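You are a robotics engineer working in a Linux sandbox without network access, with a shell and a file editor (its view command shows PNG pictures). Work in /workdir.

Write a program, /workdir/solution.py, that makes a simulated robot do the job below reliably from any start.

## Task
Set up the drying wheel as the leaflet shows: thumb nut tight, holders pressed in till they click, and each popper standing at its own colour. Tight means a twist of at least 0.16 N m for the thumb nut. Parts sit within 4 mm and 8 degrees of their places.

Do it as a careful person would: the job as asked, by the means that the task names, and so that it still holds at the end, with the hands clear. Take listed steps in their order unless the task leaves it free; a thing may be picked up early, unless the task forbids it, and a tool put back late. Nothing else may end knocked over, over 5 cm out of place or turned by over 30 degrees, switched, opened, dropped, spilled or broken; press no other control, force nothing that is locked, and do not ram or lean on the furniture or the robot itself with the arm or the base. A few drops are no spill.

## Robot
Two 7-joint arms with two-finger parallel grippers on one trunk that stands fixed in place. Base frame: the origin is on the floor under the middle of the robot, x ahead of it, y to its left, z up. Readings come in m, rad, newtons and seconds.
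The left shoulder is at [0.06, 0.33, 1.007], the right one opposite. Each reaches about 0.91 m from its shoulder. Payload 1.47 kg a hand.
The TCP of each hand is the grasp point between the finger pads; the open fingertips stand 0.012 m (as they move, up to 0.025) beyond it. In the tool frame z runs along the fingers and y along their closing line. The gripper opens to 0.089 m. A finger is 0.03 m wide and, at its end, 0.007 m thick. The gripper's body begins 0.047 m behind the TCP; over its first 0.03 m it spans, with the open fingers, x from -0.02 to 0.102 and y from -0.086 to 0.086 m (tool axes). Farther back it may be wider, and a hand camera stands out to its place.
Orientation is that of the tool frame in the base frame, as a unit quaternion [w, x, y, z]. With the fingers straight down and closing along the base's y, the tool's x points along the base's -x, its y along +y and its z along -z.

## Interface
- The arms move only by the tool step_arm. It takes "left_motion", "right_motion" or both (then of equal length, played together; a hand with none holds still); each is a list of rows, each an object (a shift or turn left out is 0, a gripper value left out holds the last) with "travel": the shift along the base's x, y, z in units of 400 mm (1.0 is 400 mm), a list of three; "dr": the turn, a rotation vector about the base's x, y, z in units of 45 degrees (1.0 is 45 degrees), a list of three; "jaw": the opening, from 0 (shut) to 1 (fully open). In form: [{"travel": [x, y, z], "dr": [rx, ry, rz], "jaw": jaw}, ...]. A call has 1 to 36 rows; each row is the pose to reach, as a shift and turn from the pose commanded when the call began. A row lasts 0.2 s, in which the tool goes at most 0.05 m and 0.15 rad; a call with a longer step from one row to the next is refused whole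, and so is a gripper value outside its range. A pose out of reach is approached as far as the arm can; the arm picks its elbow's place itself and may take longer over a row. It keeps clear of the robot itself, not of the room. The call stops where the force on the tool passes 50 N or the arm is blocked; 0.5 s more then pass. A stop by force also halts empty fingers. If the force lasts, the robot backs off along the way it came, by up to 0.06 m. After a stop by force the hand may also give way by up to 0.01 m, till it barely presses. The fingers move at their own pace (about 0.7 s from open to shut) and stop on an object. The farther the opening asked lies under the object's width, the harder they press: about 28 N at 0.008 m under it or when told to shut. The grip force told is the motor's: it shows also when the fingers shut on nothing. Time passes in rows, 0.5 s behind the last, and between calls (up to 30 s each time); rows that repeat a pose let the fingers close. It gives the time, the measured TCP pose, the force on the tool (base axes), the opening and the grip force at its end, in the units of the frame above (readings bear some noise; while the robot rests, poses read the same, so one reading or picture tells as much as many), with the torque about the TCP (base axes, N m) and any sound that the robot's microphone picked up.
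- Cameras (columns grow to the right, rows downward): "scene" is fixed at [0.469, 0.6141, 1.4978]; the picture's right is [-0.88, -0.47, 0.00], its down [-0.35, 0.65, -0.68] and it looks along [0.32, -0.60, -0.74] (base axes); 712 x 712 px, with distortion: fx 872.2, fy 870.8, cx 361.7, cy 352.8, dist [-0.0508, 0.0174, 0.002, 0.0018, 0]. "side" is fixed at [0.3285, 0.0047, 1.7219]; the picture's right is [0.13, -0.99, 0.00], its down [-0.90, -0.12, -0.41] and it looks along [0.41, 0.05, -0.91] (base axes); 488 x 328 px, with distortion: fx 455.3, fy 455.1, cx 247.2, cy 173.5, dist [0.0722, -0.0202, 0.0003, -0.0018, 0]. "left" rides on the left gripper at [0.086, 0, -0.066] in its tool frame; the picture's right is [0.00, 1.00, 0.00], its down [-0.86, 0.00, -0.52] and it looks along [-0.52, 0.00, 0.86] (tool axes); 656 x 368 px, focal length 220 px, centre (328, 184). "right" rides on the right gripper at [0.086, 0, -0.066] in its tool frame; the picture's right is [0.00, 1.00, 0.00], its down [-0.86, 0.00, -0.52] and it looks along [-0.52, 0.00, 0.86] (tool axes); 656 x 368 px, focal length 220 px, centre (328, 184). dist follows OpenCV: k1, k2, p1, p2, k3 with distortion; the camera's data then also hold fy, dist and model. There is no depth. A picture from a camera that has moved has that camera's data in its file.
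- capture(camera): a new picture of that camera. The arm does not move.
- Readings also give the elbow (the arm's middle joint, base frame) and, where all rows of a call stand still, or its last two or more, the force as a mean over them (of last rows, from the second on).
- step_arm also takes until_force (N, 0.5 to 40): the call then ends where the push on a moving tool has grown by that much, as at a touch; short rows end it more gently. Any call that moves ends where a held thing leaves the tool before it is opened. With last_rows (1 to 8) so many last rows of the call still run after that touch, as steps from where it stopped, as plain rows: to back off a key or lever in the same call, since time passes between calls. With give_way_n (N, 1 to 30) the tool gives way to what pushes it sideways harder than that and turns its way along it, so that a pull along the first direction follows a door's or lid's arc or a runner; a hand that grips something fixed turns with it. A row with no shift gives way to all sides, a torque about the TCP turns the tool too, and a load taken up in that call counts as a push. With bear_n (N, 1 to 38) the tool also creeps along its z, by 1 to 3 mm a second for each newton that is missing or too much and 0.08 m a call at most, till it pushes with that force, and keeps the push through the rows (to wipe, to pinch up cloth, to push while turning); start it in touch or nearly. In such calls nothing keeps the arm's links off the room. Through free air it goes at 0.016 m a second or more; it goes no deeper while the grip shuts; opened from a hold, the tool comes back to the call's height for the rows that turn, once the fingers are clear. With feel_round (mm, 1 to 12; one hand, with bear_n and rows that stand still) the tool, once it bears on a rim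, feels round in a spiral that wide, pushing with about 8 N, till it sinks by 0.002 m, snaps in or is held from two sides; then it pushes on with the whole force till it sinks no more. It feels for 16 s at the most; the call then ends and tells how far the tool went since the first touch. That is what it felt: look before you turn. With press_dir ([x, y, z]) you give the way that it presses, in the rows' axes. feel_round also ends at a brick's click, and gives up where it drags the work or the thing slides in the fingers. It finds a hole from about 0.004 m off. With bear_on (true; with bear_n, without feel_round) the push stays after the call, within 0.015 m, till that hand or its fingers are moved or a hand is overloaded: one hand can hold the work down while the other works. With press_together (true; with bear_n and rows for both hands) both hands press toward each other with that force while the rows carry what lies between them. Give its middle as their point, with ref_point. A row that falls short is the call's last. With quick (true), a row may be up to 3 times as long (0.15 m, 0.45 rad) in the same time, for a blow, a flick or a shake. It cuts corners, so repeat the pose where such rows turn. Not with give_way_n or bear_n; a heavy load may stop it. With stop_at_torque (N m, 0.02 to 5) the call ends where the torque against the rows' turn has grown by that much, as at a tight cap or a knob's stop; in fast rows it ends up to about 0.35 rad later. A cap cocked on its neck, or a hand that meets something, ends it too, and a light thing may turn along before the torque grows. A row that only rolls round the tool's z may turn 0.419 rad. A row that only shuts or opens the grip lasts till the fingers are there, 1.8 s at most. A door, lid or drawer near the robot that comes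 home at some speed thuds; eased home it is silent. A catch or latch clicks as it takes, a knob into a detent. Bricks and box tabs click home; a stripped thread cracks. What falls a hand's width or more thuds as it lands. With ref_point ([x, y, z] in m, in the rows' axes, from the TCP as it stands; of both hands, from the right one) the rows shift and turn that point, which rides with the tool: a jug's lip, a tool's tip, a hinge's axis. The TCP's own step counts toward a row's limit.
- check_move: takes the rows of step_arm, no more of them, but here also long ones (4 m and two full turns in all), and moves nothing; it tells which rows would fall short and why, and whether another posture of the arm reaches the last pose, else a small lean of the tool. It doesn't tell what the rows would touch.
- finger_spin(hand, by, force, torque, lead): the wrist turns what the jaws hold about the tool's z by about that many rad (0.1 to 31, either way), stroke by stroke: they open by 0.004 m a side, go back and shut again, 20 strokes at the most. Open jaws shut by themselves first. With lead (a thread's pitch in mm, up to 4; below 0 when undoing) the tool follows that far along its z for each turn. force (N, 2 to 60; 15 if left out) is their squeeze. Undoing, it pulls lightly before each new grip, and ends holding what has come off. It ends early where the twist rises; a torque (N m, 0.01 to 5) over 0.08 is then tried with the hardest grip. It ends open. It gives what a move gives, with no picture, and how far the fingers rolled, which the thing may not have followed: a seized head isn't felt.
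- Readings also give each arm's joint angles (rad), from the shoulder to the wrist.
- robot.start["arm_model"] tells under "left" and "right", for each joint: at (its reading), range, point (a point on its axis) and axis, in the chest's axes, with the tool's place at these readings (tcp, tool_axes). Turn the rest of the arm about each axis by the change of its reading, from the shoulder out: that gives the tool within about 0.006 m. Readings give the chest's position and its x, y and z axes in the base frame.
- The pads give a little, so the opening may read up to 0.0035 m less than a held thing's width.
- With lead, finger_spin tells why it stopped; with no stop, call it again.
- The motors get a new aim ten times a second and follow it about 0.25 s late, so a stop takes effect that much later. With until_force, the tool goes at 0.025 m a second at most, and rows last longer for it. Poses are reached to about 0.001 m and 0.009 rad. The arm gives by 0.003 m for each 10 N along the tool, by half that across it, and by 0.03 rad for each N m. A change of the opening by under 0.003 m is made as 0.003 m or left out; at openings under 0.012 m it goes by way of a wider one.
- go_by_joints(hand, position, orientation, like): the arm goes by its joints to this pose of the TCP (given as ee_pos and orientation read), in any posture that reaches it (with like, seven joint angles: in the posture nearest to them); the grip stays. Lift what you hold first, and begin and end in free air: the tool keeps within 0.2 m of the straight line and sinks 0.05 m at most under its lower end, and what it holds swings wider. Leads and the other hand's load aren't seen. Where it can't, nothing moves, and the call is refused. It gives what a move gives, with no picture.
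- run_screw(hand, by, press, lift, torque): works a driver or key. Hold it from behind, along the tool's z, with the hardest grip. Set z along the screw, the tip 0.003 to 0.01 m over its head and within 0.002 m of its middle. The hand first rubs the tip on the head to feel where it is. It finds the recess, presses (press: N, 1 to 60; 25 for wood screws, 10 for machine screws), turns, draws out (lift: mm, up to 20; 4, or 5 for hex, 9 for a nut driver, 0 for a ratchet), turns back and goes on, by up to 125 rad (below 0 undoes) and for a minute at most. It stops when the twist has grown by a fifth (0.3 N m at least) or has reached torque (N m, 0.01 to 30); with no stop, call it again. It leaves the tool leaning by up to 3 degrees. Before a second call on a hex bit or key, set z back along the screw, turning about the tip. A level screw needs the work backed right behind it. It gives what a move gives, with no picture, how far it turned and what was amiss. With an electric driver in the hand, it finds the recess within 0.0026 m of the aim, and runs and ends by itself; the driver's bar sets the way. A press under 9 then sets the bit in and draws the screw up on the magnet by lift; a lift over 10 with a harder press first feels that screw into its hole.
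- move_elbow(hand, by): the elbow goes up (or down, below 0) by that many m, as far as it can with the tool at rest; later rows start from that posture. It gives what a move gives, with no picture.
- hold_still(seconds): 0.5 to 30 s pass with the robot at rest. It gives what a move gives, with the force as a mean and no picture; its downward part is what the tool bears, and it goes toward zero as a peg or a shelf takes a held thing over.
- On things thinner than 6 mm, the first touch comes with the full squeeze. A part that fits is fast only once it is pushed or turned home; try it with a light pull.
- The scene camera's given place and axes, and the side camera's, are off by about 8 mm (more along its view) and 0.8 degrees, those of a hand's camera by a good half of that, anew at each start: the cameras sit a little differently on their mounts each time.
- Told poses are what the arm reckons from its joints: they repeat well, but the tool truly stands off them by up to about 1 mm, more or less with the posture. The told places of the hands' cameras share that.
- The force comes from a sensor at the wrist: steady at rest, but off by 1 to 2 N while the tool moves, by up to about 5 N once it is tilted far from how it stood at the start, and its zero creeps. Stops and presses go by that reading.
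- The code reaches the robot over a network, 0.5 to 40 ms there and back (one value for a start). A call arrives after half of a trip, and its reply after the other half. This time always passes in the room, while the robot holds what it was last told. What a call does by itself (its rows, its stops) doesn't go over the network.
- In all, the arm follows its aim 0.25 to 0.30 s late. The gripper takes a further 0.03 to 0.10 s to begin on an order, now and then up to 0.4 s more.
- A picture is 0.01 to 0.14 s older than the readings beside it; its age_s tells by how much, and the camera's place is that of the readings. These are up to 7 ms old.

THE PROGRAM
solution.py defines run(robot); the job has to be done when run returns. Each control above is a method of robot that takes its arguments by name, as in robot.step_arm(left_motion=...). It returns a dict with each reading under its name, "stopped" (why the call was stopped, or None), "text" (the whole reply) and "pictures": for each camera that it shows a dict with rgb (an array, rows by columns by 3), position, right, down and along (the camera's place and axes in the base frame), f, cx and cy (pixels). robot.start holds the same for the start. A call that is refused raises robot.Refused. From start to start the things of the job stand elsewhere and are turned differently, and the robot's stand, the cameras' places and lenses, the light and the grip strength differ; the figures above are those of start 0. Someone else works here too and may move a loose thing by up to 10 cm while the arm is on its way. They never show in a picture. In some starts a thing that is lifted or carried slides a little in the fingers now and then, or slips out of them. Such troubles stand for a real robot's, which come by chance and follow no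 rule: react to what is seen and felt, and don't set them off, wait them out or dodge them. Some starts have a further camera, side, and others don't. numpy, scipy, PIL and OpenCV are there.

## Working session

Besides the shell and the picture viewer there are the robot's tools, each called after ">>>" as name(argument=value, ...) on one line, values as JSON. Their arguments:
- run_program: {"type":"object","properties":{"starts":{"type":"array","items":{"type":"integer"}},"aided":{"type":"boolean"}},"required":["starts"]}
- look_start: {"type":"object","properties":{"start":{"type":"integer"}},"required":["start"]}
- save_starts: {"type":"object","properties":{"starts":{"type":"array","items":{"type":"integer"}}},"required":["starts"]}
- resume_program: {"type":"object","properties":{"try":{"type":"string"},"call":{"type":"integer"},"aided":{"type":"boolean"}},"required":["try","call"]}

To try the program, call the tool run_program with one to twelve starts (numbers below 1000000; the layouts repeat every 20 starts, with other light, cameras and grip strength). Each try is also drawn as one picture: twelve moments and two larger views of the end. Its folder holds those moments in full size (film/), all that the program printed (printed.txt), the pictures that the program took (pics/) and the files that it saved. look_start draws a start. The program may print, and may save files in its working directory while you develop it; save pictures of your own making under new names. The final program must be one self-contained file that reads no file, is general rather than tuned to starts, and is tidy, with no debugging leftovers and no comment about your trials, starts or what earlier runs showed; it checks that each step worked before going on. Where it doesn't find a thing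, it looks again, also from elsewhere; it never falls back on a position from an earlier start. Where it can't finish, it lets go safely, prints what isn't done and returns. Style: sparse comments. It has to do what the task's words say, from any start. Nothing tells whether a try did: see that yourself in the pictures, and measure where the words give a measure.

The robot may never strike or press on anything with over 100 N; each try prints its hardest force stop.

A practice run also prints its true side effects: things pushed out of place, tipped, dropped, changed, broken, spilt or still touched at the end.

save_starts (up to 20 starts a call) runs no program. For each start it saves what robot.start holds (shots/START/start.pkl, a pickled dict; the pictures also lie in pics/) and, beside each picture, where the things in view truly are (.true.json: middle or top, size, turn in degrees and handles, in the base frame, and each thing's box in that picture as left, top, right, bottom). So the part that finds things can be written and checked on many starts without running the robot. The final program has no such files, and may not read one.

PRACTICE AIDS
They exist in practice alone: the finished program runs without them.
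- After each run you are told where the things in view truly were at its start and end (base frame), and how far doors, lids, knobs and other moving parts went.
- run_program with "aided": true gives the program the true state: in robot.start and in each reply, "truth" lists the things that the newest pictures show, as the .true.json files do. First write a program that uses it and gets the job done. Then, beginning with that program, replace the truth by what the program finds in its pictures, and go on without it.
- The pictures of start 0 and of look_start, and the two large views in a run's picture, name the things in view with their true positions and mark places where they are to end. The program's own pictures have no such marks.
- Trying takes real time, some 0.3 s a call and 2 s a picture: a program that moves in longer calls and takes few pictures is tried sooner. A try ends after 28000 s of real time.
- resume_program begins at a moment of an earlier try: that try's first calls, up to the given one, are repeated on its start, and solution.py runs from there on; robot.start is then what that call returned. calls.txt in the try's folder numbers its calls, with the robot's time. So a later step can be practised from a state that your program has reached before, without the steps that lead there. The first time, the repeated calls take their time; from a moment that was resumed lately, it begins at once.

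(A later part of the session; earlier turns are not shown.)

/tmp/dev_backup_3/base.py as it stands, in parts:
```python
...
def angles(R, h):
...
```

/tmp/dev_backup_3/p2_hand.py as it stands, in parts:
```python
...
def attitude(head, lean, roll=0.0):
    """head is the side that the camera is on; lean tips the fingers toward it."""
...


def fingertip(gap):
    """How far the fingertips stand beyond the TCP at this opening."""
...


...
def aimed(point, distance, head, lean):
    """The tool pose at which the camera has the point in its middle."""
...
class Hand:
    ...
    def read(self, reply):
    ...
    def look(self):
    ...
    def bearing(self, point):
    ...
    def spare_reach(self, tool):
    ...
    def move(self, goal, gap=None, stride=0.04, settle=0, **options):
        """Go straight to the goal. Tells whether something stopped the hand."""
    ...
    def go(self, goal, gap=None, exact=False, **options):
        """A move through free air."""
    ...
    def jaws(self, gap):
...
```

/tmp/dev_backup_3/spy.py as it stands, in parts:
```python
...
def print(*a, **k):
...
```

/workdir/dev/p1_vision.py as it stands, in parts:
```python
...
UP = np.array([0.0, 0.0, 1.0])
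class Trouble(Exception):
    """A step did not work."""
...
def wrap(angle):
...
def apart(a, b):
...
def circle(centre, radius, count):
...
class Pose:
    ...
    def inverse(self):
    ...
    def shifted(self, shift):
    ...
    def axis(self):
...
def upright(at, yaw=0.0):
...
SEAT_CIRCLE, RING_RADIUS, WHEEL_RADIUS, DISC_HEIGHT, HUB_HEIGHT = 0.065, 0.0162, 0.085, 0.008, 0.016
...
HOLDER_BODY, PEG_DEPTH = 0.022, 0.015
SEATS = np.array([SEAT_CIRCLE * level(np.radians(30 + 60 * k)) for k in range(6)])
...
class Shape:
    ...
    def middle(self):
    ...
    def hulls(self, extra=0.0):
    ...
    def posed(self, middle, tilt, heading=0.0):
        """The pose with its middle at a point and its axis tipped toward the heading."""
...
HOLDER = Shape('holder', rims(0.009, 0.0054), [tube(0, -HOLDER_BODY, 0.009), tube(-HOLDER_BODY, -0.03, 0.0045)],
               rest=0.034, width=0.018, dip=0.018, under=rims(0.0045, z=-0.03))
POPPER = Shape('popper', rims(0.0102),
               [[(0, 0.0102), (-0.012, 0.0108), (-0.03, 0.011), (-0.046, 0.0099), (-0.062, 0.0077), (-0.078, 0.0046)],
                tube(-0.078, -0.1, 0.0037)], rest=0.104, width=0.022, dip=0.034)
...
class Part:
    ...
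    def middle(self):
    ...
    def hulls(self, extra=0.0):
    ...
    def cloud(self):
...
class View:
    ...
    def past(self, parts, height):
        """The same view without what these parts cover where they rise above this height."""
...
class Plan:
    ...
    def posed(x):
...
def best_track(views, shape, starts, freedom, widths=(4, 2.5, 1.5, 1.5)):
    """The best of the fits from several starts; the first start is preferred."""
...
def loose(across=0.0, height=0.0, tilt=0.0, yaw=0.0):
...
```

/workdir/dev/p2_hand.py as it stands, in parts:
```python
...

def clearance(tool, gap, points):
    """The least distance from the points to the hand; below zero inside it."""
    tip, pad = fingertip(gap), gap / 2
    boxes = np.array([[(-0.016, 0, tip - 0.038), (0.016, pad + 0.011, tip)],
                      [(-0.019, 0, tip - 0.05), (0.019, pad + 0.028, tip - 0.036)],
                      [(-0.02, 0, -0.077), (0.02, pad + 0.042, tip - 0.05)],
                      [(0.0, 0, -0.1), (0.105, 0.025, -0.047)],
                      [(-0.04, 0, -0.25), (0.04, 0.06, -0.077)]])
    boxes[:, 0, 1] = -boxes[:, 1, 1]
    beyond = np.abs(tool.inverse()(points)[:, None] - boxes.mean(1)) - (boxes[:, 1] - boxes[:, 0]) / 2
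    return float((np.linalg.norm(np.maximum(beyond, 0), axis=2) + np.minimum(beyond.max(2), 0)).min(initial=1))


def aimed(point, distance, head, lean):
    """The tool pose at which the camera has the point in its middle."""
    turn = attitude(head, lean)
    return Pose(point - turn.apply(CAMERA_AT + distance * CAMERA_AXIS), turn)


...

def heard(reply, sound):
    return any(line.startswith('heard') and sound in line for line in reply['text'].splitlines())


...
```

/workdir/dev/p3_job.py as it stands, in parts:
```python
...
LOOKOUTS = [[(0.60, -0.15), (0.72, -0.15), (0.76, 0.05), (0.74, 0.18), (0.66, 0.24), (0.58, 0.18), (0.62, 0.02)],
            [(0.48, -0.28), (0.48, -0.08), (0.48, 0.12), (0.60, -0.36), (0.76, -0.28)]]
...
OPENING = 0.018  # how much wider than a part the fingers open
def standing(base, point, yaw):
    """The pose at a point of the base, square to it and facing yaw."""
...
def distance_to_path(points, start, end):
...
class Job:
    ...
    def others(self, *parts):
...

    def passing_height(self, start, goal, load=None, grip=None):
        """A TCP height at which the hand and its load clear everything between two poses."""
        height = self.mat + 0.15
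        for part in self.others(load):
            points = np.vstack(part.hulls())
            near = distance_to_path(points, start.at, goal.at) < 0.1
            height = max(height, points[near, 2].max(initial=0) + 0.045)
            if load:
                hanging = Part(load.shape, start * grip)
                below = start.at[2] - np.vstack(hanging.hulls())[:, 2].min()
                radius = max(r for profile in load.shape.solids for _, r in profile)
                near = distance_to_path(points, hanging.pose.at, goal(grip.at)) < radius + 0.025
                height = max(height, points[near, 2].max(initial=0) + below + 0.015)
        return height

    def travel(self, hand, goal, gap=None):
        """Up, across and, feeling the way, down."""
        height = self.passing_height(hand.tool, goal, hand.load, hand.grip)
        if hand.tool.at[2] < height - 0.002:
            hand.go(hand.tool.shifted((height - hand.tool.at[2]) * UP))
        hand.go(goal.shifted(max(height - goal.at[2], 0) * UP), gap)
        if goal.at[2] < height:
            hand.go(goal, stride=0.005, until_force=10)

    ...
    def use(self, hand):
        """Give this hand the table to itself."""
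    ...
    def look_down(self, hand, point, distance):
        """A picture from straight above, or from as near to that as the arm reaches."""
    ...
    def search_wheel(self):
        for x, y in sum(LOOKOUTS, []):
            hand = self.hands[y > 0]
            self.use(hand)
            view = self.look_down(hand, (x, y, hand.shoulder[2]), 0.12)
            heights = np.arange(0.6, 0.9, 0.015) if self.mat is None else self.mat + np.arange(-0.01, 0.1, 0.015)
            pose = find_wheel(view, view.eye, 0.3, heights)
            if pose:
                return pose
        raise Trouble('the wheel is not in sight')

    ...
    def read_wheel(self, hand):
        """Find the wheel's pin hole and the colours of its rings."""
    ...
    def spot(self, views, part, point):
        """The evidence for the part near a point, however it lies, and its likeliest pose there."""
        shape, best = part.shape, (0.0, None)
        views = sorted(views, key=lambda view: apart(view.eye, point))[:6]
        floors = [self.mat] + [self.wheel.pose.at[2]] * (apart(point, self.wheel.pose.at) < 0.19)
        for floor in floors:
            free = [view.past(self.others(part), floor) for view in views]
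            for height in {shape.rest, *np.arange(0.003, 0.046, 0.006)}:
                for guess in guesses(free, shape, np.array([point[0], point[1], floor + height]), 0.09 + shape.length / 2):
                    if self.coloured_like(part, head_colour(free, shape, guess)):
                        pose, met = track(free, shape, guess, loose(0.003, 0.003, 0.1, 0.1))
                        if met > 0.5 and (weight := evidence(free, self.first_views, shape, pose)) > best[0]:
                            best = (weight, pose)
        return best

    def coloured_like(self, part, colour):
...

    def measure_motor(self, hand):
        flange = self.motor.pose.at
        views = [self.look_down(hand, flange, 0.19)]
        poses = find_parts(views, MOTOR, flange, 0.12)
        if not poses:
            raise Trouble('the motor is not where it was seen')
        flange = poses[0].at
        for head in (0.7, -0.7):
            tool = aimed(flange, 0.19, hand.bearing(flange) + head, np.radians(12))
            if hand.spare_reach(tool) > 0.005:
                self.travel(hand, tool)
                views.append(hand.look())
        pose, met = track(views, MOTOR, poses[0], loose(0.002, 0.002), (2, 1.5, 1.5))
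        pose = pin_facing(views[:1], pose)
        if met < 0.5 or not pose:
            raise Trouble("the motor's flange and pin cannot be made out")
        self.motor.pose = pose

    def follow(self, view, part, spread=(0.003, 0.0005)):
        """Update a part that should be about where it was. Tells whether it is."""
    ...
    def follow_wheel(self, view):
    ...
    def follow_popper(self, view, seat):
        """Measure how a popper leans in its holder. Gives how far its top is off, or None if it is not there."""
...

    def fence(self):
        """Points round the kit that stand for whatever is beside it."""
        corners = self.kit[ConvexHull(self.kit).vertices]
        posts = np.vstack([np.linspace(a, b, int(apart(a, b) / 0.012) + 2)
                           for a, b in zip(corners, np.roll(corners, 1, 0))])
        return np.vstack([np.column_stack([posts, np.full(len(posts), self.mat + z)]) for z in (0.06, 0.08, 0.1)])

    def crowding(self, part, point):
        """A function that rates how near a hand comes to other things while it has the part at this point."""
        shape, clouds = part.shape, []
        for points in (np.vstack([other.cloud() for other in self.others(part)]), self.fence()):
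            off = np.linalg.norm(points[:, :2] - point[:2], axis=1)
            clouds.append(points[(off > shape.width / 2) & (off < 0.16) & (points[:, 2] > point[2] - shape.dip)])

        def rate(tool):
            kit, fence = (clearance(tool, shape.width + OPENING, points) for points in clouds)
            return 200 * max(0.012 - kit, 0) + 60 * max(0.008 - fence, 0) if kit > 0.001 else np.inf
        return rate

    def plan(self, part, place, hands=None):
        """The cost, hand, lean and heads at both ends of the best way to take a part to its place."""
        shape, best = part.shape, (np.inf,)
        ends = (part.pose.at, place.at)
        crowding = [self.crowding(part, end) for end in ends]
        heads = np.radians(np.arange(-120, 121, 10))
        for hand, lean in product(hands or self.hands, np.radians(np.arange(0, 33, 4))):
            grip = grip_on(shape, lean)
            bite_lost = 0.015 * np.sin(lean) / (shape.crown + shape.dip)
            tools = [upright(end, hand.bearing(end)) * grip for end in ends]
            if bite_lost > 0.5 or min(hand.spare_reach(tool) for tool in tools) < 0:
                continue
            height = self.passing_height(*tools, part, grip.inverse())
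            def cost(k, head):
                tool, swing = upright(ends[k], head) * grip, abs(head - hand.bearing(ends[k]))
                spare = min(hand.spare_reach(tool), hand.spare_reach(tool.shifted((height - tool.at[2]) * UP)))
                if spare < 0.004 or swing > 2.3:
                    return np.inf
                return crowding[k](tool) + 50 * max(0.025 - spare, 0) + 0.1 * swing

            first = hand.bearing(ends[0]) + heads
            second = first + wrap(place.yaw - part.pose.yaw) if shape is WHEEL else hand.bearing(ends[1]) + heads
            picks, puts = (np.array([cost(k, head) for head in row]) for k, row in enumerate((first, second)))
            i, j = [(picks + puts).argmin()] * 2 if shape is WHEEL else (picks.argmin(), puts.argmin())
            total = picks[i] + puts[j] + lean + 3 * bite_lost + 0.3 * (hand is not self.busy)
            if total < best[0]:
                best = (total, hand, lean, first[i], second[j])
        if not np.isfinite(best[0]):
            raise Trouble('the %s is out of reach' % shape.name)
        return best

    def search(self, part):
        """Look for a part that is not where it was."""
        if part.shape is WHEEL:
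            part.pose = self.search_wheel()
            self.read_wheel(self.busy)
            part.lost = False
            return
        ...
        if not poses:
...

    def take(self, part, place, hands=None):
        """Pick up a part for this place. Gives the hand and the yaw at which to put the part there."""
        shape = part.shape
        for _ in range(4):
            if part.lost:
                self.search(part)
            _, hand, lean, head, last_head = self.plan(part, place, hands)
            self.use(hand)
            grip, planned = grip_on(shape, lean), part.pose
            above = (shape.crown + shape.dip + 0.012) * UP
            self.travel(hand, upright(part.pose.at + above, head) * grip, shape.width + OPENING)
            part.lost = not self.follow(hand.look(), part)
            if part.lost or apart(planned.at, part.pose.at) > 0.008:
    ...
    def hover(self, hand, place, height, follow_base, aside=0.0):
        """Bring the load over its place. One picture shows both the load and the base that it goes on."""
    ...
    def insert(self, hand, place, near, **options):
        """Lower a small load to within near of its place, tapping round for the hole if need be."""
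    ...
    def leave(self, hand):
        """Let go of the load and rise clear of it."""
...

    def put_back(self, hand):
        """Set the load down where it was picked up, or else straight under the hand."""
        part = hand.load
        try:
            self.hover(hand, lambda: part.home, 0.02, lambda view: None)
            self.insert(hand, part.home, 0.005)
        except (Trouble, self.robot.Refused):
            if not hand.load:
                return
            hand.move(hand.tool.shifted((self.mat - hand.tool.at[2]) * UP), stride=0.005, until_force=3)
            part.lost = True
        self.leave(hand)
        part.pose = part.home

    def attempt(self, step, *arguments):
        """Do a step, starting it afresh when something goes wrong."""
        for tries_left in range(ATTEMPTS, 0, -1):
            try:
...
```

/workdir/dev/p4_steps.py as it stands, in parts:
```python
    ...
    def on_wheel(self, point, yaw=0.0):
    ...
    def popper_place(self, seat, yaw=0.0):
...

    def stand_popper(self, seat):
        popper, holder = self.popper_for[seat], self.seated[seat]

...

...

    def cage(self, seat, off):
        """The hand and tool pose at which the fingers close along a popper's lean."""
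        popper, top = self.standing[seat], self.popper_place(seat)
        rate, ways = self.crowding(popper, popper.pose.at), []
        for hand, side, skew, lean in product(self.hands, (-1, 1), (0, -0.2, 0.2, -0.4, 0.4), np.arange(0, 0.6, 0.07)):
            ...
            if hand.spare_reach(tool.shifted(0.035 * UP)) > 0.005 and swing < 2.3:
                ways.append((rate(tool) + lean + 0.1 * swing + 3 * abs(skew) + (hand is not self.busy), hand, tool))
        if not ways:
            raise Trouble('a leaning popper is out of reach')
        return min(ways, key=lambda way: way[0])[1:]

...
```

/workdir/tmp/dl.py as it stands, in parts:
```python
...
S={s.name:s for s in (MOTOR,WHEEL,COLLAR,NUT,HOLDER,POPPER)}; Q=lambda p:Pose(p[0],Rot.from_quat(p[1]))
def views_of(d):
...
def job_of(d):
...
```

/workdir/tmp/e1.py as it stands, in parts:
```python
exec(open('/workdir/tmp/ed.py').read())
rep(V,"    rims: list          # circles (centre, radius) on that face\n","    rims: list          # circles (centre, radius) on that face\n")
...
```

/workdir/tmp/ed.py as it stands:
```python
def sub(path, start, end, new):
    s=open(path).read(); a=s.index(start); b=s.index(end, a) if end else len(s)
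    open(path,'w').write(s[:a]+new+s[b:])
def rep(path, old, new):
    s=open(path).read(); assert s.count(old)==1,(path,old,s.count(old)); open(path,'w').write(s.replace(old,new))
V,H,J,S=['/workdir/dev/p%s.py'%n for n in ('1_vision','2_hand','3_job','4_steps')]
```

```bash
cd /workdir; python3 - <<'E'
exec(open('/workdir/tmp/ed.py').read())
sub(H,"def clearance(tool, gap, points):","def aimed(",'''def hand_boxes(gap):
    """Opposite corners of boxes round the fingers, palm, camera and wrist, in the tool frame."""
    tip, pad = fingertip(gap), gap / 2
    boxes = np.array([[(-0.016, 0, tip - 0.038), (0.016, pad + 0.011, tip)],
                      [(-0.019, 0, tip - 0.05), (0.019, pad + 0.028, tip - 0.036)],
                      [(-0.02, 0, -0.077), (0.02, pad + 0.042, tip - 0.05)],
                      [(0.0, 0, -0.1), (0.105, 0.025, -0.047)],
                      [(-0.04, 0, -0.25), (0.04, 0.06, -0.077)]])
    boxes[:, 0, 1] = -boxes[:, 1, 1]
    return boxes


def clearance(tool, gap, points):
    """The least distance from the points to the hand; below zero inside it."""
    boxes = hand_boxes(gap)
    beyond = np.abs(tool.inverse()(points)[:, None] - boxes.mean(1)) - (boxes[:, 1] - boxes[:, 0]) / 2
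    return float((np.linalg.norm(np.maximum(beyond, 0), axis=2) + np.minimum(beyond.max(2), 0)).min(initial=1))


def lowest(tool, gap):
    """The height of the hand's lowest corner."""
    return tool.at[2] + (hand_boxes(gap) * tool.turn.inv().apply(UP)).min(1).sum(1).min()


''')
rep(H,"def heard(reply, sound):",'''def odd_grips(part):
    """Grips on a part however it lies, as (flaw, tool pose, the part's pose in the tool frame, width)."""
    shape, floor = part.shape, np.vstack(part.hulls())[:, 2].min()
    lie = shape.posed(part.middle, part.pose.tilt, part.pose.heading)
    waist = np.linspace(0, max(shape.solids[0][-1][0], -0.04), 9)[:, None] * UP
    kinds = [(attitude(0, lean), waist, shape.width) for lean in np.radians(np.arange(-180, 180, 10))]
    if shape is HOLDER:
        kinds += [(attitude(0, 0, roll), shape.middle[None], shape.length) for roll in (-np.pi / 2, np.pi / 2)]
    for (turn, contact, width), spin in product(kinds, np.radians(np.arange(0, 360, 10))):
        pose, tip = lie * upright((0, 0, 0), spin), fingertip(width)
        _, across, along = (pose.turn * turn).as_matrix()[2]
        if along > -0.6 or abs(across) > 0.55:
            continue
        for aside in (0, -0.006, 0.006, -0.012, 0.012):
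            seats = (Pose(contact.mean(0) - turn.apply((aside, 0, tip - bite)), turn)
                     for bite in (0.016, 0.012, 0.009, 0.007, 0.005, 0.003, 0.001))
            seat = next((seat for seat in seats if lowest(pose * seat, width) > floor + 0.0012), None)
            if seat:
                x, _, z = seat.inverse()(contact).T
                hold = np.clip(np.minimum(0.0155 - np.abs(x), tip - z) / 0.005, 0, 1).mean()
                if hold > 0.4:
                    flaw = 3 * (1 - hold) + 20 * abs(aside) + 2 * abs(across) + 3 * (1 + along)
                    yield flaw, pose * seat, seat.inverse(), width


def heard(reply, sound):''')
sub(J,"    def passing_height(","    def travel(",'''    def passing_height(self, start, goal, load=None, grip=None):
        """A TCP height at which the hand and its load clear everything between two poses."""
        wrists = [tool(-0.12 * UP) for tool in (start, goal)]
        lanes = [(start.at, goal.at, 0.1, 0.045),
                 (*wrists, 0.1, 0.06 + 0.12 * max(start.axis[2], goal.axis[2]))]
        if load:
            hanging = np.vstack([tool.turn.apply(grip(hull)) for tool in (start, goal) for hull in load.shape.hulls()])
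            lanes.append((start.at, goal.at, np.hypot(*hanging.T[:2]).max() + 0.022, 0.015 - hanging[:, 2].min()))
        points = np.vstack([hull for part in self.others(load) for hull in part.hulls()] + [np.zeros(3)])
        return max(self.mat + 0.15, *(points[distance_to_path(points, a, b) < width, 2].max(initial=0) + margin
                                      for a, b, width, margin in lanes))

''')
sub(J,"    def fence(self):","    def plan(self",'''    def fence(self):
        """Points round the kit that stand for whatever is beside it."""
        around = np.vstack([circle((x, y, self.mat), 0.055, 12) for x, y in self.kit])
        corners = around[ConvexHull(around[:, :2]).vertices]
        posts = np.vstack([np.linspace(a, b, int(apart(a, b) / 0.012) + 2)
                           for a, b in zip(corners, np.roll(corners, 1, 0))])
        return np.vstack([posts + z * UP for z in (0.06, 0.08, 0.1)])

    def obstacles(self, part):
        return np.vstack([self.racks + self.mat * UP, *(other.cloud() for other in self.others(part))])

    def crowding(self, part, point, inner, depth):
        """A function that rates how near a hand comes to other things while it has the part at this point.
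        It leaves out what lies within inner of the point, or more than depth under it."""
        clouds = []
        for points in (self.obstacles(part), self.fence()):
            off = np.linalg.norm(points[:, :2] - point[:2], axis=1)
            clouds.append(points[(off > inner) & (off < 0.16) & (points[:, 2] > point[2] - depth)])

        def rate(tool, gap):
            kit, fence = (clearance(tool, gap, points) for points in clouds)
            return 200 * max(0.012 - kit, 0) + 60 * max(0.008 - fence, 0) if kit > 0.001 else np.inf
        return rate

''')
rep(J,"crowding = [self.crowding(part, end) for end in ends]","crowding = [self.crowding(part, end, shape.width / 2, shape.dip) for end in ends]")
rep(J,"crowding[k](tool) + 50","crowding[k](tool, shape.width + OPENING) + 50")
rep(J,'''        if not np.isfinite(best[0]):
            raise Trouble('the %s is out of reach' % shape.name)
        return best
''',"        return best\n")
rep(S,"self.crowding(popper, popper.pose.at), []","self.crowding(popper, popper.pose.at, POPPER.width / 2, POPPER.dip), []")
rep(S,"                ways.append((rate(tool) + lean + 0.1 * swing + 3 * abs(skew) + (hand is not self.busy), hand, tool))",
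"                cost = rate(tool, POPPER.width + OPENING) + lean + 0.1 * swing + 3 * abs(skew)\n                ways.append((cost + (hand is not self.busy), hand, tool))")
rep(S,"        if not ways:\n","        if not any(np.isfinite(way[0]) for way in ways):\n")
sub(J,"    def search(self, part):","            self.use(hand)\n            grip, planned",'''    def take(self, part, place, hands=None):
        """Pick up a part for this place. Gives the hand and the yaw at which to put the part there."""
        shape = part.shape
        for _ in range(8):
            if part.lost:
                self.locate(part)
            cost, *way = self.plan(part, place, hands) if part.pose.tilt < 0.15 else (np.inf,)
            if not np.isfinite(cost):
                self.set_right(part)
                continue
            hand, lean, head, last_head = way
''')
rep(J,"    def measure_motor(",'''    def locate(self, part):
        """Look for a part that is not where it was: close by, under the wheel's rim, then everywhere."""
        if part is self.wheel:
            part.pose = self.search_wheel()
            self.read_wheel(self.busy)
            part.lost = False
            return
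        here = np.append(part.pose.at[:2], min(part.pose.at[2], self.wheel.pose.at[2] + part.shape.rest))
        part.pose, views, best = upright(here), [], (2.5, None)
        for points in ([here, *circle(here, 0.1, 4)], circle(self.wheel.pose.at, 0.16, 6), *LOOKOUTS):
            views += [self.look_down(self.busy, (point[0], point[1], self.mat), 0.29) for point in points]
            best = max(best, *(self.spot(views, part, point) for point in points), key=lambda found: found[0])
            if best[0] > 3.5:
                break
        if best[1] is None:
            raise Trouble('a %s is not in sight' % part.shape.name)
        part.pose, part.lost = best[1], False

    def measure_motor(''')
rep(J,"    def attempt(self, step",'''    # ---- parts that have fallen over or lie in a tight place

    def free_spots(self, part):
        """Places on the mat, within the kit as it was laid out, that have room round them."""
        grid = np.array(list(product(*map(np.arange, self.kit.min(0), self.kit.max(0), (0.025, 0.025)), [self.mat])))
        sides, taken = ConvexHull(self.kit).equations, self.obstacles(part)
        return [spot for spot in grid[(grid[:, :2] @ sides[:, :2].T + sides[:, 2] < 0).all(1)]
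                if np.linalg.norm((taken - spot)[:, :2], axis=1).min() > 0.04 + part.shape.length / 3]

    def resting_place(self, hand, part, grip, lean, gap, spots):
        """The best pose in which a hand with this grip and lean can leave the part on a spot, or None."""
        best, points = (np.inf, None), self.obstacles(part)
        for spot, swing in product(spots, np.radians(np.arange(-80, 81, 20))):
            pose = Pose(spot, attitude(hand.bearing(spot) + swing, lean) * grip.turn)
            foot = np.vstack(Part(part.shape, pose).hulls())[:, 2].min()
            pose = Pose(2 * spot - np.append(pose(part.shape.middle)[:2], foot), pose.turn)
            tool = pose * grip.inverse()
            cost = abs(swing) * (0.2 + abs(lean)) + 3 * min(apart(spot, other.shoulder) for other in self.hands)
            if pose.tilt > 0.1:
                again = Pose(spot, attitude(pose.heading, -0.35))
                if not any(other.spare_reach(again) > 0.02 and abs(wrap(pose.heading - other.bearing(spot))) < 1.8
                           for other in self.hands):
                    cost += 3
            spare = min(hand.spare_reach(tool), hand.spare_reach(tool.shifted(0.16 * UP)))
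            if cost < best[0] and spare > 0.01 and lowest(tool, gap) > spot[2] + 0.001:
                cost += 100 * max(0.02 - (room := clearance(tool, gap, points)), 0)
                best = (cost, pose) if room > 0.005 and cost < best[0] else best
        return best[1]

    def odd_picks(self, part):
        """Ways to lift a part as it lies, as (cost, hand, tool, grip, width, gap, how far to draw back)."""
        rate = self.crowding(part, part.middle, 0, 0.03)
        hull, hub = np.vstack(part.hulls()), self.wheel.pose.at
        for (flaw, tool, grip, width), slack in product(odd_grips(part), (OPENING, 0.008)):
            for back in (0.03, 0.06, 0.09):
                out = hull - back * tool.axis
                if hull[:, 2].max() > hub[2] or np.linalg.norm((out - hub)[:, :2], axis=1).min() > WHEEL_RADIUS + 0.003:
                    break
            else:
                continue
            path = [tool * Pose(-step * UP) for step in (0, back / 2, back)]
            path += [path[-1].shifted(rise * UP) for rise in (0.03, 0.07, 0.13)]
            costs = {}
            for hand in self.hands:
                swing = abs(wrap(hand.angles(tool)[0] - hand.bearing(tool.at)))
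                spare = min(hand.spare_reach(pose) for pose in path)
                if spare > 0.006 and swing < 2.3:
                    costs[hand] = flaw + 0.2 * swing + 50 * max(0.025 - spare, 0) + 0.3 * (hand is not self.busy)
            crowding = max(rate(pose, width + slack) for pose in path[:-1]) if costs else np.inf
            if np.isfinite(crowding):
                for hand, cost in costs.items():
                    yield cost + 0.5 * crowding + 0.6 * (slack < OPENING), hand, tool, grip, width, width + slack, back

    def plan_regrip(self, part):
        """The best pick, with the pose in which to leave the part: upright if that can be done, else lying."""
        ways = []
        for pick, lean in product(self.odd_picks(part), np.radians(np.arange(-20, 71, 10))):
            tilt = Pose(UP, attitude(0, lean) * pick[3].turn).tilt
            if tilt < 0.05 or abs(tilt - np.pi / 2) < 0.05:
                ways.append((pick[0] + abs(lean) + 5 * (tilt > 0.05), pick[1:], lean, tilt < 0.05))
        spots = self.free_spots(part)
        holders = [holder.pose.at - PEG_DEPTH * UP for seat, holder in self.seated.items() if seat not in self.standing]
        for _, pick, lean, stands in sorted(ways, key=lambda way: way[0])[:300]:
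            hand, _, grip, _, gap, _ = pick
            place = self.resting_place(hand, part, grip, lean, gap, holders if stands and part.shape is POPPER else spots)
            if place:
                return pick, place
        raise Trouble('a %s cannot be gripped where it lies' % part.shape.name)

    def set_right(self, part):
        """Pick up a part that cannot be taken as it lies, and set it down in a better way."""
        (hand, tool, grip, width, gap, back), place = self.plan_regrip(part)
        if hand is not self.busy:
            return self.use(hand)
        seat = part.pose.inverse() * tool
        self.travel(hand, tool * Pose(-back * UP), gap)
        part.lost = not self.follow(hand.look(), part, (0.002, 0.001, 0.02, 0.04))
        if part.lost or np.linalg.norm(part.pose(seat.at) - tool.at) > 0.005:
            return
        tool = part.pose * seat
        hand.go(tool * Pose(-back * UP), exact=True)
        if hand.move(tool, stride=0.005, settle=2, until_force=4):
            hand.move(hand.tool * Pose(-0.0015 * UP), settle=1)
        if np.linalg.norm(tool.at - hand.tool.at) < 0.006:
            hand.jaws(0)
        if abs(hand.gap - width + 0.001) < 0.003:
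            hand.load, hand.grip, part.home = part, grip, None
        else:
            hand.jaws(gap)
        hand.go((hand.tool * Pose(-back * UP)).shifted(0.002 * UP), stride=0.008, until_force=10)
        if not hand.load:
            part.lost = True
        elif part.shape is POPPER and place.tilt < 0.05:
            self.put_popper(hand, min(self.seated, key=lambda seat: apart(self.seated[seat].pose.at, place.at)), place.yaw)
        else:
            self.set_down(hand, place)

    def set_down(self, hand, place):
        part = hand.load
        self.hover(hand, lambda: place, 0.015, lambda view: None)
        self.insert(hand, place, 0.005)
        self.leave(hand)
        part.pose = place

    def attempt(self, step''')
sub(J,"    def put_back(self, hand):","    # ---- parts that have fallen",'''    def put_back(self, hand):
        """Set the load down where it was picked up, or else on a free spot, or else straight under the hand."""
        part = hand.load
        places = [self.resting_place(hand, part, hand.grip, lean, part.shape.width + OPENING, self.free_spots(part))
                  for lean in np.radians(np.arange(-20, 71, 10))
                  if abs(Pose(UP, attitude(0, lean) * hand.grip.turn).tilt - np.pi / 2) < 0.09]
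        for place in filter(None, [part.home, *places[:1]]):
            try:
                return self.set_down(hand, place)
            except (Trouble, self.robot.Refused):
                if not hand.load:
                    return
        hand.move(hand.tool.shifted((self.mat - hand.tool.at[2]) * UP), stride=0.005, until_force=3)
        part.lost = True
        self.leave(hand)

''')
sub(S,"    def stand_popper(self, seat):","    def cage(",'''    def put_popper(self, hand, seat, yaw):
        def follow_base(view):
            self.follow_wheel(view)
            self.follow(view, self.seated[seat], (0.001, 0.0003))

        self.hover(hand, lambda: self.popper_place(seat, yaw), 0.025, follow_base, 0.012)
        self.insert(hand, self.popper_place(seat), 0.006)
        self.leave(hand)

    def stand_popper(self, seat):
        popper = self.popper_for[seat]
        hand, yaw = self.take(popper, self.popper_place(seat))
        self.put_popper(hand, seat, yaw)
        view = hand.look()
        self.follow_wheel(view)
        if self.follow_popper(view, seat) is None:
            popper.lost = True
            raise Trouble('a popper does not stand in its holder')
        self.mounted.append(popper)
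        self.standing[seat] = popper

''')
E
cat > tmp/t42.py <<'E'
exec(open('/workdir/tmp/dl.py').read())
for i,d in enumerate(D):
    if len(sys.argv)>1 and str(i) not in sys.argv[1:]: continue
    t=d['truth'][0]; c=np.array(t['centre']); sh=S[d['shape']]
    if c[2]<0.5: continue
    job=job_of(d); vs=[v.past(job.parts,c[2]-0.01) for v in views_of(d)]
    if 20<t['tilt']<160: q,met=best_track(vs,sh,[sh.posed(c,np.radians(t['tilt']),h) for h in np.radians(np.arange(0,360,10))],loose(0.001,0.001,0.05,0.1))
    else: q=sh.posed(c,0)
    part=Part(sh,q); job.parts.append(part); t0=time.time()
    s='%d %s %s tilt %.0f head %.0f: '%(i,sh.name,c*1000,np.degrees(q.tilt),np.degrees(q.heading))
    if q.tilt<0.15:
        r=job.plan(part,job.on_wheel(SEATS[0]+0.03*UP)); s+='normal %.1f '%r[0]
    try:
        (hand,tool,grip,width,gap,back),place=job.plan_regrip(part)
        s+='%s pick %s w %.0f gap %.0f back %.0f mid %s -> %s tilt %.0f head %.0f tool %s'%(hand.side,np.degrees(hand.angles(tool)).round(),width*1e3,gap*1e3,back*1e3,grip(sh.middle)*1000,(place(sh.middle)*1000).round(),np.degrees(place.tilt),np.degrees(place.heading),np.degrees(hand.angles(place*grip.inverse())).round())
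    except Trouble as e: s+=str(e)
    print(s,'%.0fs'%(time.time()-t0),flush=True)
E
timeout 570 python3 tmp/t42.py
```

```text
0 holder [735.  68. 828.] tilt 93 head -19: left pick [-19.  17.   0.] w 18 gap 36 back 30 mid [-9.8  0.  18.6] -> [ 611. -160.  759.] tilt 90 head -42 tool [-42.  20.   0.] 0s
1 holder [709. 223. 758.] tilt 93 head 2: a holder cannot be gripped where it lies 0s
2 holder [610. 214. 764.] tilt 0 head 0: normal inf left pick [-0. 10.  0.] w 18 gap 36 back 30 mid [-12.7   0.   12.9] -> [ 611. -135.  765.] tilt 0 head 0 tool [-40.  10.   0.] 2s
3 holder [612. 139. 764.] tilt 0 head 0: normal 2.6 left pick [-10.  20.  -0.] w 18 gap 36 back 30 mid [-7.4  0.  16.8] -> [ 611. -160.  765.] tilt 0 head -111 tool [-42.  20.   0.] 3s
4 holder [620. 105. 758.] tilt 89 head -114: a holder cannot be gripped where it lies 0s
5 holder [639.  50. 828.] tilt 89 head -87: left pick [ 4. 10. -1.] w 30 gap 48 back 30 mid [ 6.   0.  21.6] -> [ 611. -110.  759.] tilt 90 head -69 tool [21. 10.  0.] 1s
6 popper [811. 102. 765.] tilt 98 head -89: a popper cannot be gripped where it lies 0s
8 clamp collar [ 597. -142.  753.] tilt 0 head 0: normal 1.5 a clamp collar cannot be gripped where it lies 0s
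9 thumb nut [ 613. -118.  757.] tilt 0 head 0: normal 0.3 right pick [10. -0.  0.] w 32 gap 50 back 30 mid [ 6.   0.  18.5] -> [ 611. -161.  757.] tilt 0 head 0 tool [17. -0.  0.] 2s
10 holder [690. 116. 764.] tilt 0 head 0: normal inf left pick [-60.  50.   0.] w 18 gap 36 back 30 mid [-3.1  0.  20.6] -> [ 611. -161.  764.] tilt 0 head -111 tool [-42.  50.   0.] 1s
11 holder [596. 250. 776.] tilt 0 head 0: normal 0.5 left pick [30. 10.  0.] w 18 gap 36 back 30 mid [-6.7  0.  12.9] -> [ 611. -136.  764.] tilt 0 head 70 tool [-40.  10.   0.] 3s
12 holder [667. 162. 776.] tilt 0 head 0: normal 0.1 left pick [-40.  10.   0.] w 18 gap 36 back 30 mid [-0.7  0.  16.9] -> [ 611. -136.  764.] tilt 0 head 70 tool [-40.  10.   0.] 3s
13 holder [650. 180. 770.] tilt 89 head -79: left pick [-79.  11.   0.] w 18 gap 36 back 30 mid [-3.9  0.  19.3] -> [ 611. -136.  758.] tilt 90 head -40 tool [-40.  10.   0.] 0s
14 holder [586. 215. 768.] tilt 0 head 0: normal 0.0 a holder cannot be gripped where it lies 2s
15 holder [554. 181. 758.] tilt 90 head -179: left pick [ 1. 10.  0.] w 18 gap 36 back 30 mid [ 3.9  0.  20.7] -> [ 611. -136.  758.] tilt 90 head 120 tool [-60.  10.   0.] 0s
17 thumb nut [ 630. -101.  757.] tilt 0 head 0: normal 0.2 right pick [-80.  -0.   0.] w 32 gap 50 back 30 mid [ 0.   0.  18.5] -> [ 610. -160.  758.] tilt 0 head 0 tool [17. -0.  0.] 2s
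18 holder [626. 228. 758.] tilt 89 head 8: a holder cannot be gripped where it lies 0s
19 holder [633. 123. 758.] tilt 92 head -174: left pick [-85.  20.   2.] w 30 gap 48 back 30 mid [-12.    0.   19.6] -> [ 610. -110.  758.] tilt 90 head -69 tool [21. 10.  0.] 0s
20 holder [691. 139. 758.] tilt 91 head 66: a holder cannot be gripped where it lies 0s
21 holder [609. 135. 758.] tilt 94 head 16: left pick [-74.  10.  -4.] w 30 gap 38 back 30 mid [-12.    0.   19.6] -> [ 610. -135.  758.] tilt 90 head 50 tool [-40.  10.   0.] 0s
22 holder [620. 170. 758.] tilt 90 head -130: a holder cannot be gripped where it lies 0s
23 holder [574.   0. 758.] tilt 89 head 2: left pick [ 2. 11.  0.] w 18 gap 36 back 30 mid [-3.9  0.  19.3] -> [ 610. -135.  759.] tilt 90 head -40 tool [-40.  10.   0.] 0s
24 popper [742. -27. 759.] tilt 85 head -101: a popper cannot be gripped where it lies 0s
25 popper [784. 144. 759.] tilt 87 head -77: a popper cannot be gripped where it lies 0s
```

```bash
cd /workdir; cat > tmp/t43.py <<'E'
exec(open('/workdir/tmp/dl.py').read())
for i,d in enumerate(D):
    if str(i) not in sys.argv[1:]: continue
    t=d['truth'][0]; c=np.array(t['centre']); sh=S[d['shape']]
    job=job_of(d); vs=[v.past(job.parts,c[2]-0.01) for v in views_of(d)]
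    q,met=best_track(vs,sh,[sh.posed(c,np.radians(t['tilt']),h) for h in np.radians(np.arange(0,360,10))],loose(0.001,0.001,0.05,0.1))
    part=Part(sh,q); job.parts.append(part); P=job.obstacles(part); P=P[np.linalg.norm((P-c)[:,:2],axis=1)<0.16]; res=[]
    for flaw,tool,grip,width in odd_grips(part):
        for h in job.hands:
            cl=clearance(tool,width+0.008,P); sw=abs(wrap(h.angles(tool)[0]-h.bearing(tool.at))); sp=h.spare_reach(tool)
            if sp>0: res.append((round(cl*1000,1),h.side[0],np.degrees(h.angles(tool)).round().tolist(),width,'swing %.1f spare %.0f up %.0f flaw %.1f'%(sw,sp*1000,1000*h.spare_reach((tool*Pose(-0.03*UP)).shifted(0.13*UP)),flaw),'hit',(P[np.argmin([clearance(tool,width+0.008,p[None]) for p in P])]*1000).round().tolist() if False else '',tool))
    res.sort(key=lambda r:-r[0]); print(i,sh.name,c*1000,np.degrees([q.tilt,q.heading]),len(res))
    ok=[r for r in res if float(r[4].split()[1])<2.3]
    for r in res[:2]+ok[:2]:
        k=np.argmin([clearance(r[-1],r[3]+0.008,p[None]) for p in P]); print('   ',*r[:5],(P[k]*1000).round(),(r[-1].inverse()(P[k])*1000).round())
E
timeout 570 python3 tmp/t43.py 1 4 6 18 20 22 24 25
```

```text
1 holder [709. 223. 758.] [92.6  1.5] 95
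    7.0 l [-178.0, -7.0, 0.0] 0.018 swing 2.9 spare 109 up 85 flaw 1.9 [731. 215. 854.] [-43.  -9. -70.]
    2.4 l [-178.0, -7.0, 0.0] 0.018 swing 2.9 spare 103 up 79 flaw 0.8 [725. 202. 768.] [-18. -21.  12.]
    -10.5 l [3.0, 7.0, -10.0] 0.018 swing 0.2 spare 99 up 77 flaw 2.3 [736. 224. 843.] [ 28.  14. -58.]
    -11.5 l [2.0, 27.0, 0.0] 0.018 swing 0.2 spare 172 up 163 flaw 2.4 [731. 215. 854.] [ 48.   9. -58.]
4 holder [620. 105. 758.] [  89.  -114.1] 150
    -4.9 r [-24.0, 10.0, -1.0] 0.03 swing 1.1 spare 35 up 13 flaw 1.4 [601.  64. 812.] [ 14.  46. -31.]
    -4.9 l [-24.0, 10.0, -1.0] 0.03 swing 0.0 spare 173 up 148 flaw 1.4 [601.  64. 812.] [ 14.  46. -31.]
    -4.9 r [-24.0, 10.0, -1.0] 0.03 swing 1.1 spare 35 up 13 flaw 1.4 [601.  64. 812.] [ 14.  46. -31.]
    -4.9 l [-24.0, 10.0, -1.0] 0.03 swing 0.0 spare 173 up 148 flaw 1.4 [601.  64. 812.] [ 14.  46. -31.]
6 popper [811. 102. 765.] [ 97.7 -88.9] 4
    -12.4 l [88.0, -2.0, -20.0] 0.022 swing 1.8 spare 24 up 12 flaw 2.7 [734.  66. 893.] [ -28.  -28. -127.]
    -12.4 l [-92.0, 2.0, 20.0] 0.022 swing 1.3 spare 24 up 12 flaw 2.7 [734.  66. 893.] [  28.   28. -127.]
    -12.4 l [88.0, -2.0, -20.0] 0.022 swing 1.8 spare 24 up 12 flaw 2.7 [734.  66. 893.] [ -28.  -28. -127.]
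    -12.4 l [-92.0, 2.0, 20.0] 0.022 swing 1.3 spare 24 up 12 flaw 2.7 [734.  66. 893.] [  28.   28. -127.]
18 holder [626. 228. 758.] [89.3  7.5] 91
    -1.0 l [-172.0, -11.0, 0.0] 0.018 swing 2.8 spare 200 up 172 flaw 1.5 [640. 207. 762.] [-15. -23.  20.]
    -1.0 l [8.0, 11.0, 0.0] 0.018 swing 0.3 spare 200 up 172 flaw 1.5 [640. 207. 762.] [15. 23. 20.]
    -1.0 l [8.0, 11.0, 0.0] 0.018 swing 0.3 spare 200 up 172 flaw 1.5 [640. 207. 762.] [15. 23. 20.]
    -1.3 l [8.0, 1.0, 0.0] 0.018 swing 0.3 spare 156 up 126 flaw 0.8 [640. 208. 762.] [15. 22. 15.]
20 holder [691. 139. 758.] [91.1 65.6] 88
    -0.4 l [66.0, 19.0, 0.0] 0.018 swing 1.4 spare 72 up 49 flaw 1.9 [708. 104. 819.] [-20.  30. -49.]
    -3.2 l [-114.0, 1.0, 10.0] 0.018 swing 1.7 spare 110 up 87 flaw 2.0 [671. 146. 762.] [13. 20. 16.]
    -0.4 l [66.0, 19.0, 0.0] 0.018 swing 1.4 spare 72 up 49 flaw 1.9 [708. 104. 819.] [-20.  30. -49.]
    -3.2 l [-114.0, 1.0, 10.0] 0.018 swing 1.7 spare 110 up 87 flaw 2.0 [671. 146. 762.] [13. 20. 16.]
22 holder [620. 170. 758.] [  90.1 -130.2] 93
    -3.5 l [50.0, 0.0, 10.0] 0.018 swing 1.2 spare 102 up 70 flaw 1.6 [600. 169. 762.] [ -9. -13.  21.]
    -3.5 l [-130.0, -0.0, -10.0] 0.018 swing 2.0 spare 102 up 70 flaw 1.6 [600. 169. 762.] [ 9. 13. 21.]
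    -3.5 l [50.0, 0.0, 10.0] 0.018 swing 1.2 spare 102 up 70 flaw 1.6 [600. 169. 762.] [ -9. -13.  21.]
    -3.5 l [-130.0, -0.0, -10.0] 0.018 swing 2.0 spare 102 up 70 flaw 1.6 [600. 169. 762.] [ 9. 13. 21.]
24 popper [742. -27. 759.] [  85.1 -100.9] 38
    -2.7 r [79.0, 25.0, 0.0] 0.022 swing 1.0 spare 53 up 39 flaw 2.2 [680. -60. 811.] [ 14. -54. -28.]
    -2.7 r [-101.0, -25.0, 0.0] 0.022 swing 2.1 spare 53 up 39 flaw 2.2 [680. -60. 811.] [-14.  54. -28.]
    -2.7 r [79.0, 25.0, 0.0] 0.022 swing 1.0 spare 53 up 39 flaw 2.2 [680. -60. 811.] [ 14. -54. -28.]
    -2.7 r [-101.0, -25.0, 0.0] 0.022 swing 2.1 spare 53 up 39 flaw 2.2 [680. -60. 811.] [-14.  54. -28.]
25 popper [784. 144. 759.] [ 86.6 -76.9] 10
    -2.3 l [-77.0, 3.0, 10.0] 0.022 swing 1.1 spare 12 up -6 flaw 1.7 [729.  91. 819.] [ 15.  55. -47.]
    -2.3 l [-77.0, 3.0, 10.0] 0.022 swing 1.0 spare 9 up -9 flaw 1.8 [729.  91. 819.] [  9.  55. -47.]
    -2.3 l [-77.0, 3.0, 10.0] 0.022 swing 1.1 spare 12 up -6 flaw 1.7 [729.  91. 819.] [ 15.  55. -47.]
    -2.3 l [-77.0, 3.0, 10.0] 0.022 swing 1.0 spare 9 up -9 flaw 1.8 [729.  91. 819.] [  9.  55. -47.]
```

```bash
cd /workdir; ls; ls dev tmp | head -100; wc -l dev/p*.py solution.py; cat build.sh
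```

```text
__pycache__
build.sh
dev
pics
runs
shots
solution.py
start0
tmp
dev:
__pycache__
base.py
exp1.py
exp2.py
exp3.py
exp4.py
exp5.py
p1_vision.py
p2_hand.py
p3_job.py
p4_steps.py
spy.py
vis.py

tmp:
a.png
b.png
cands.pkl
data.py
dl.py
dropdata.py
drops.pkl
e1.py
ed.py
fixR0.npy
geo.py
loads.pkl
m_scene0.png
m_scene1.png
m_side0.png
m_side1.png
mk.sh
mont.py
mounts.pkl
mounts2.pkl
old.pkl
oldviews.py
replay.py
spylog.py
stock_017_start1.pkl
stock_017_start2.pkl
stock_017_start3.pkl
stock_017_start4.pkl
stock_019_start0.pkl
stock_019_start2.pkl
stock_019_start3.pkl
stock_019_start5.pkl
stock_019_start6.pkl
stock_019_start7.pkl
stock_019_start8.pkl
stock_019_start9.pkl
summ.py
t1.py
t10.py
t11.py
t12.py
t13.py
t14.py
t15.py
t16.py
t17.py
t18.py
t19.py
t2.py
t20.py
t21.py
t22.py
t23.py
t24.py
t25.py
t26.py
t27.py
t28.py
t29.py
t3.py
t30.py
t31.py
t32.py
t33.py
t34.py
t35.py
t36.py
t37.py
t38.py
t39.py
t4.py
t40.py
t41.py
t42.py
t43.py
t5.py
t6.py
t7.py
t8.py
t9.py
   529 dev/p1_vision.py
   218 dev/p2_hand.py
   562 dev/p3_job.py
   223 dev/p4_steps.py
  1269 solution.py
  2801 total
#!/bin/bash
cd /workdir; cat dev/p[0-9]_*.py "$@" > solution.py; python3 -m py_compile solution.py && python3 -m pyflakes solution.py 2>/dev/null | head
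```

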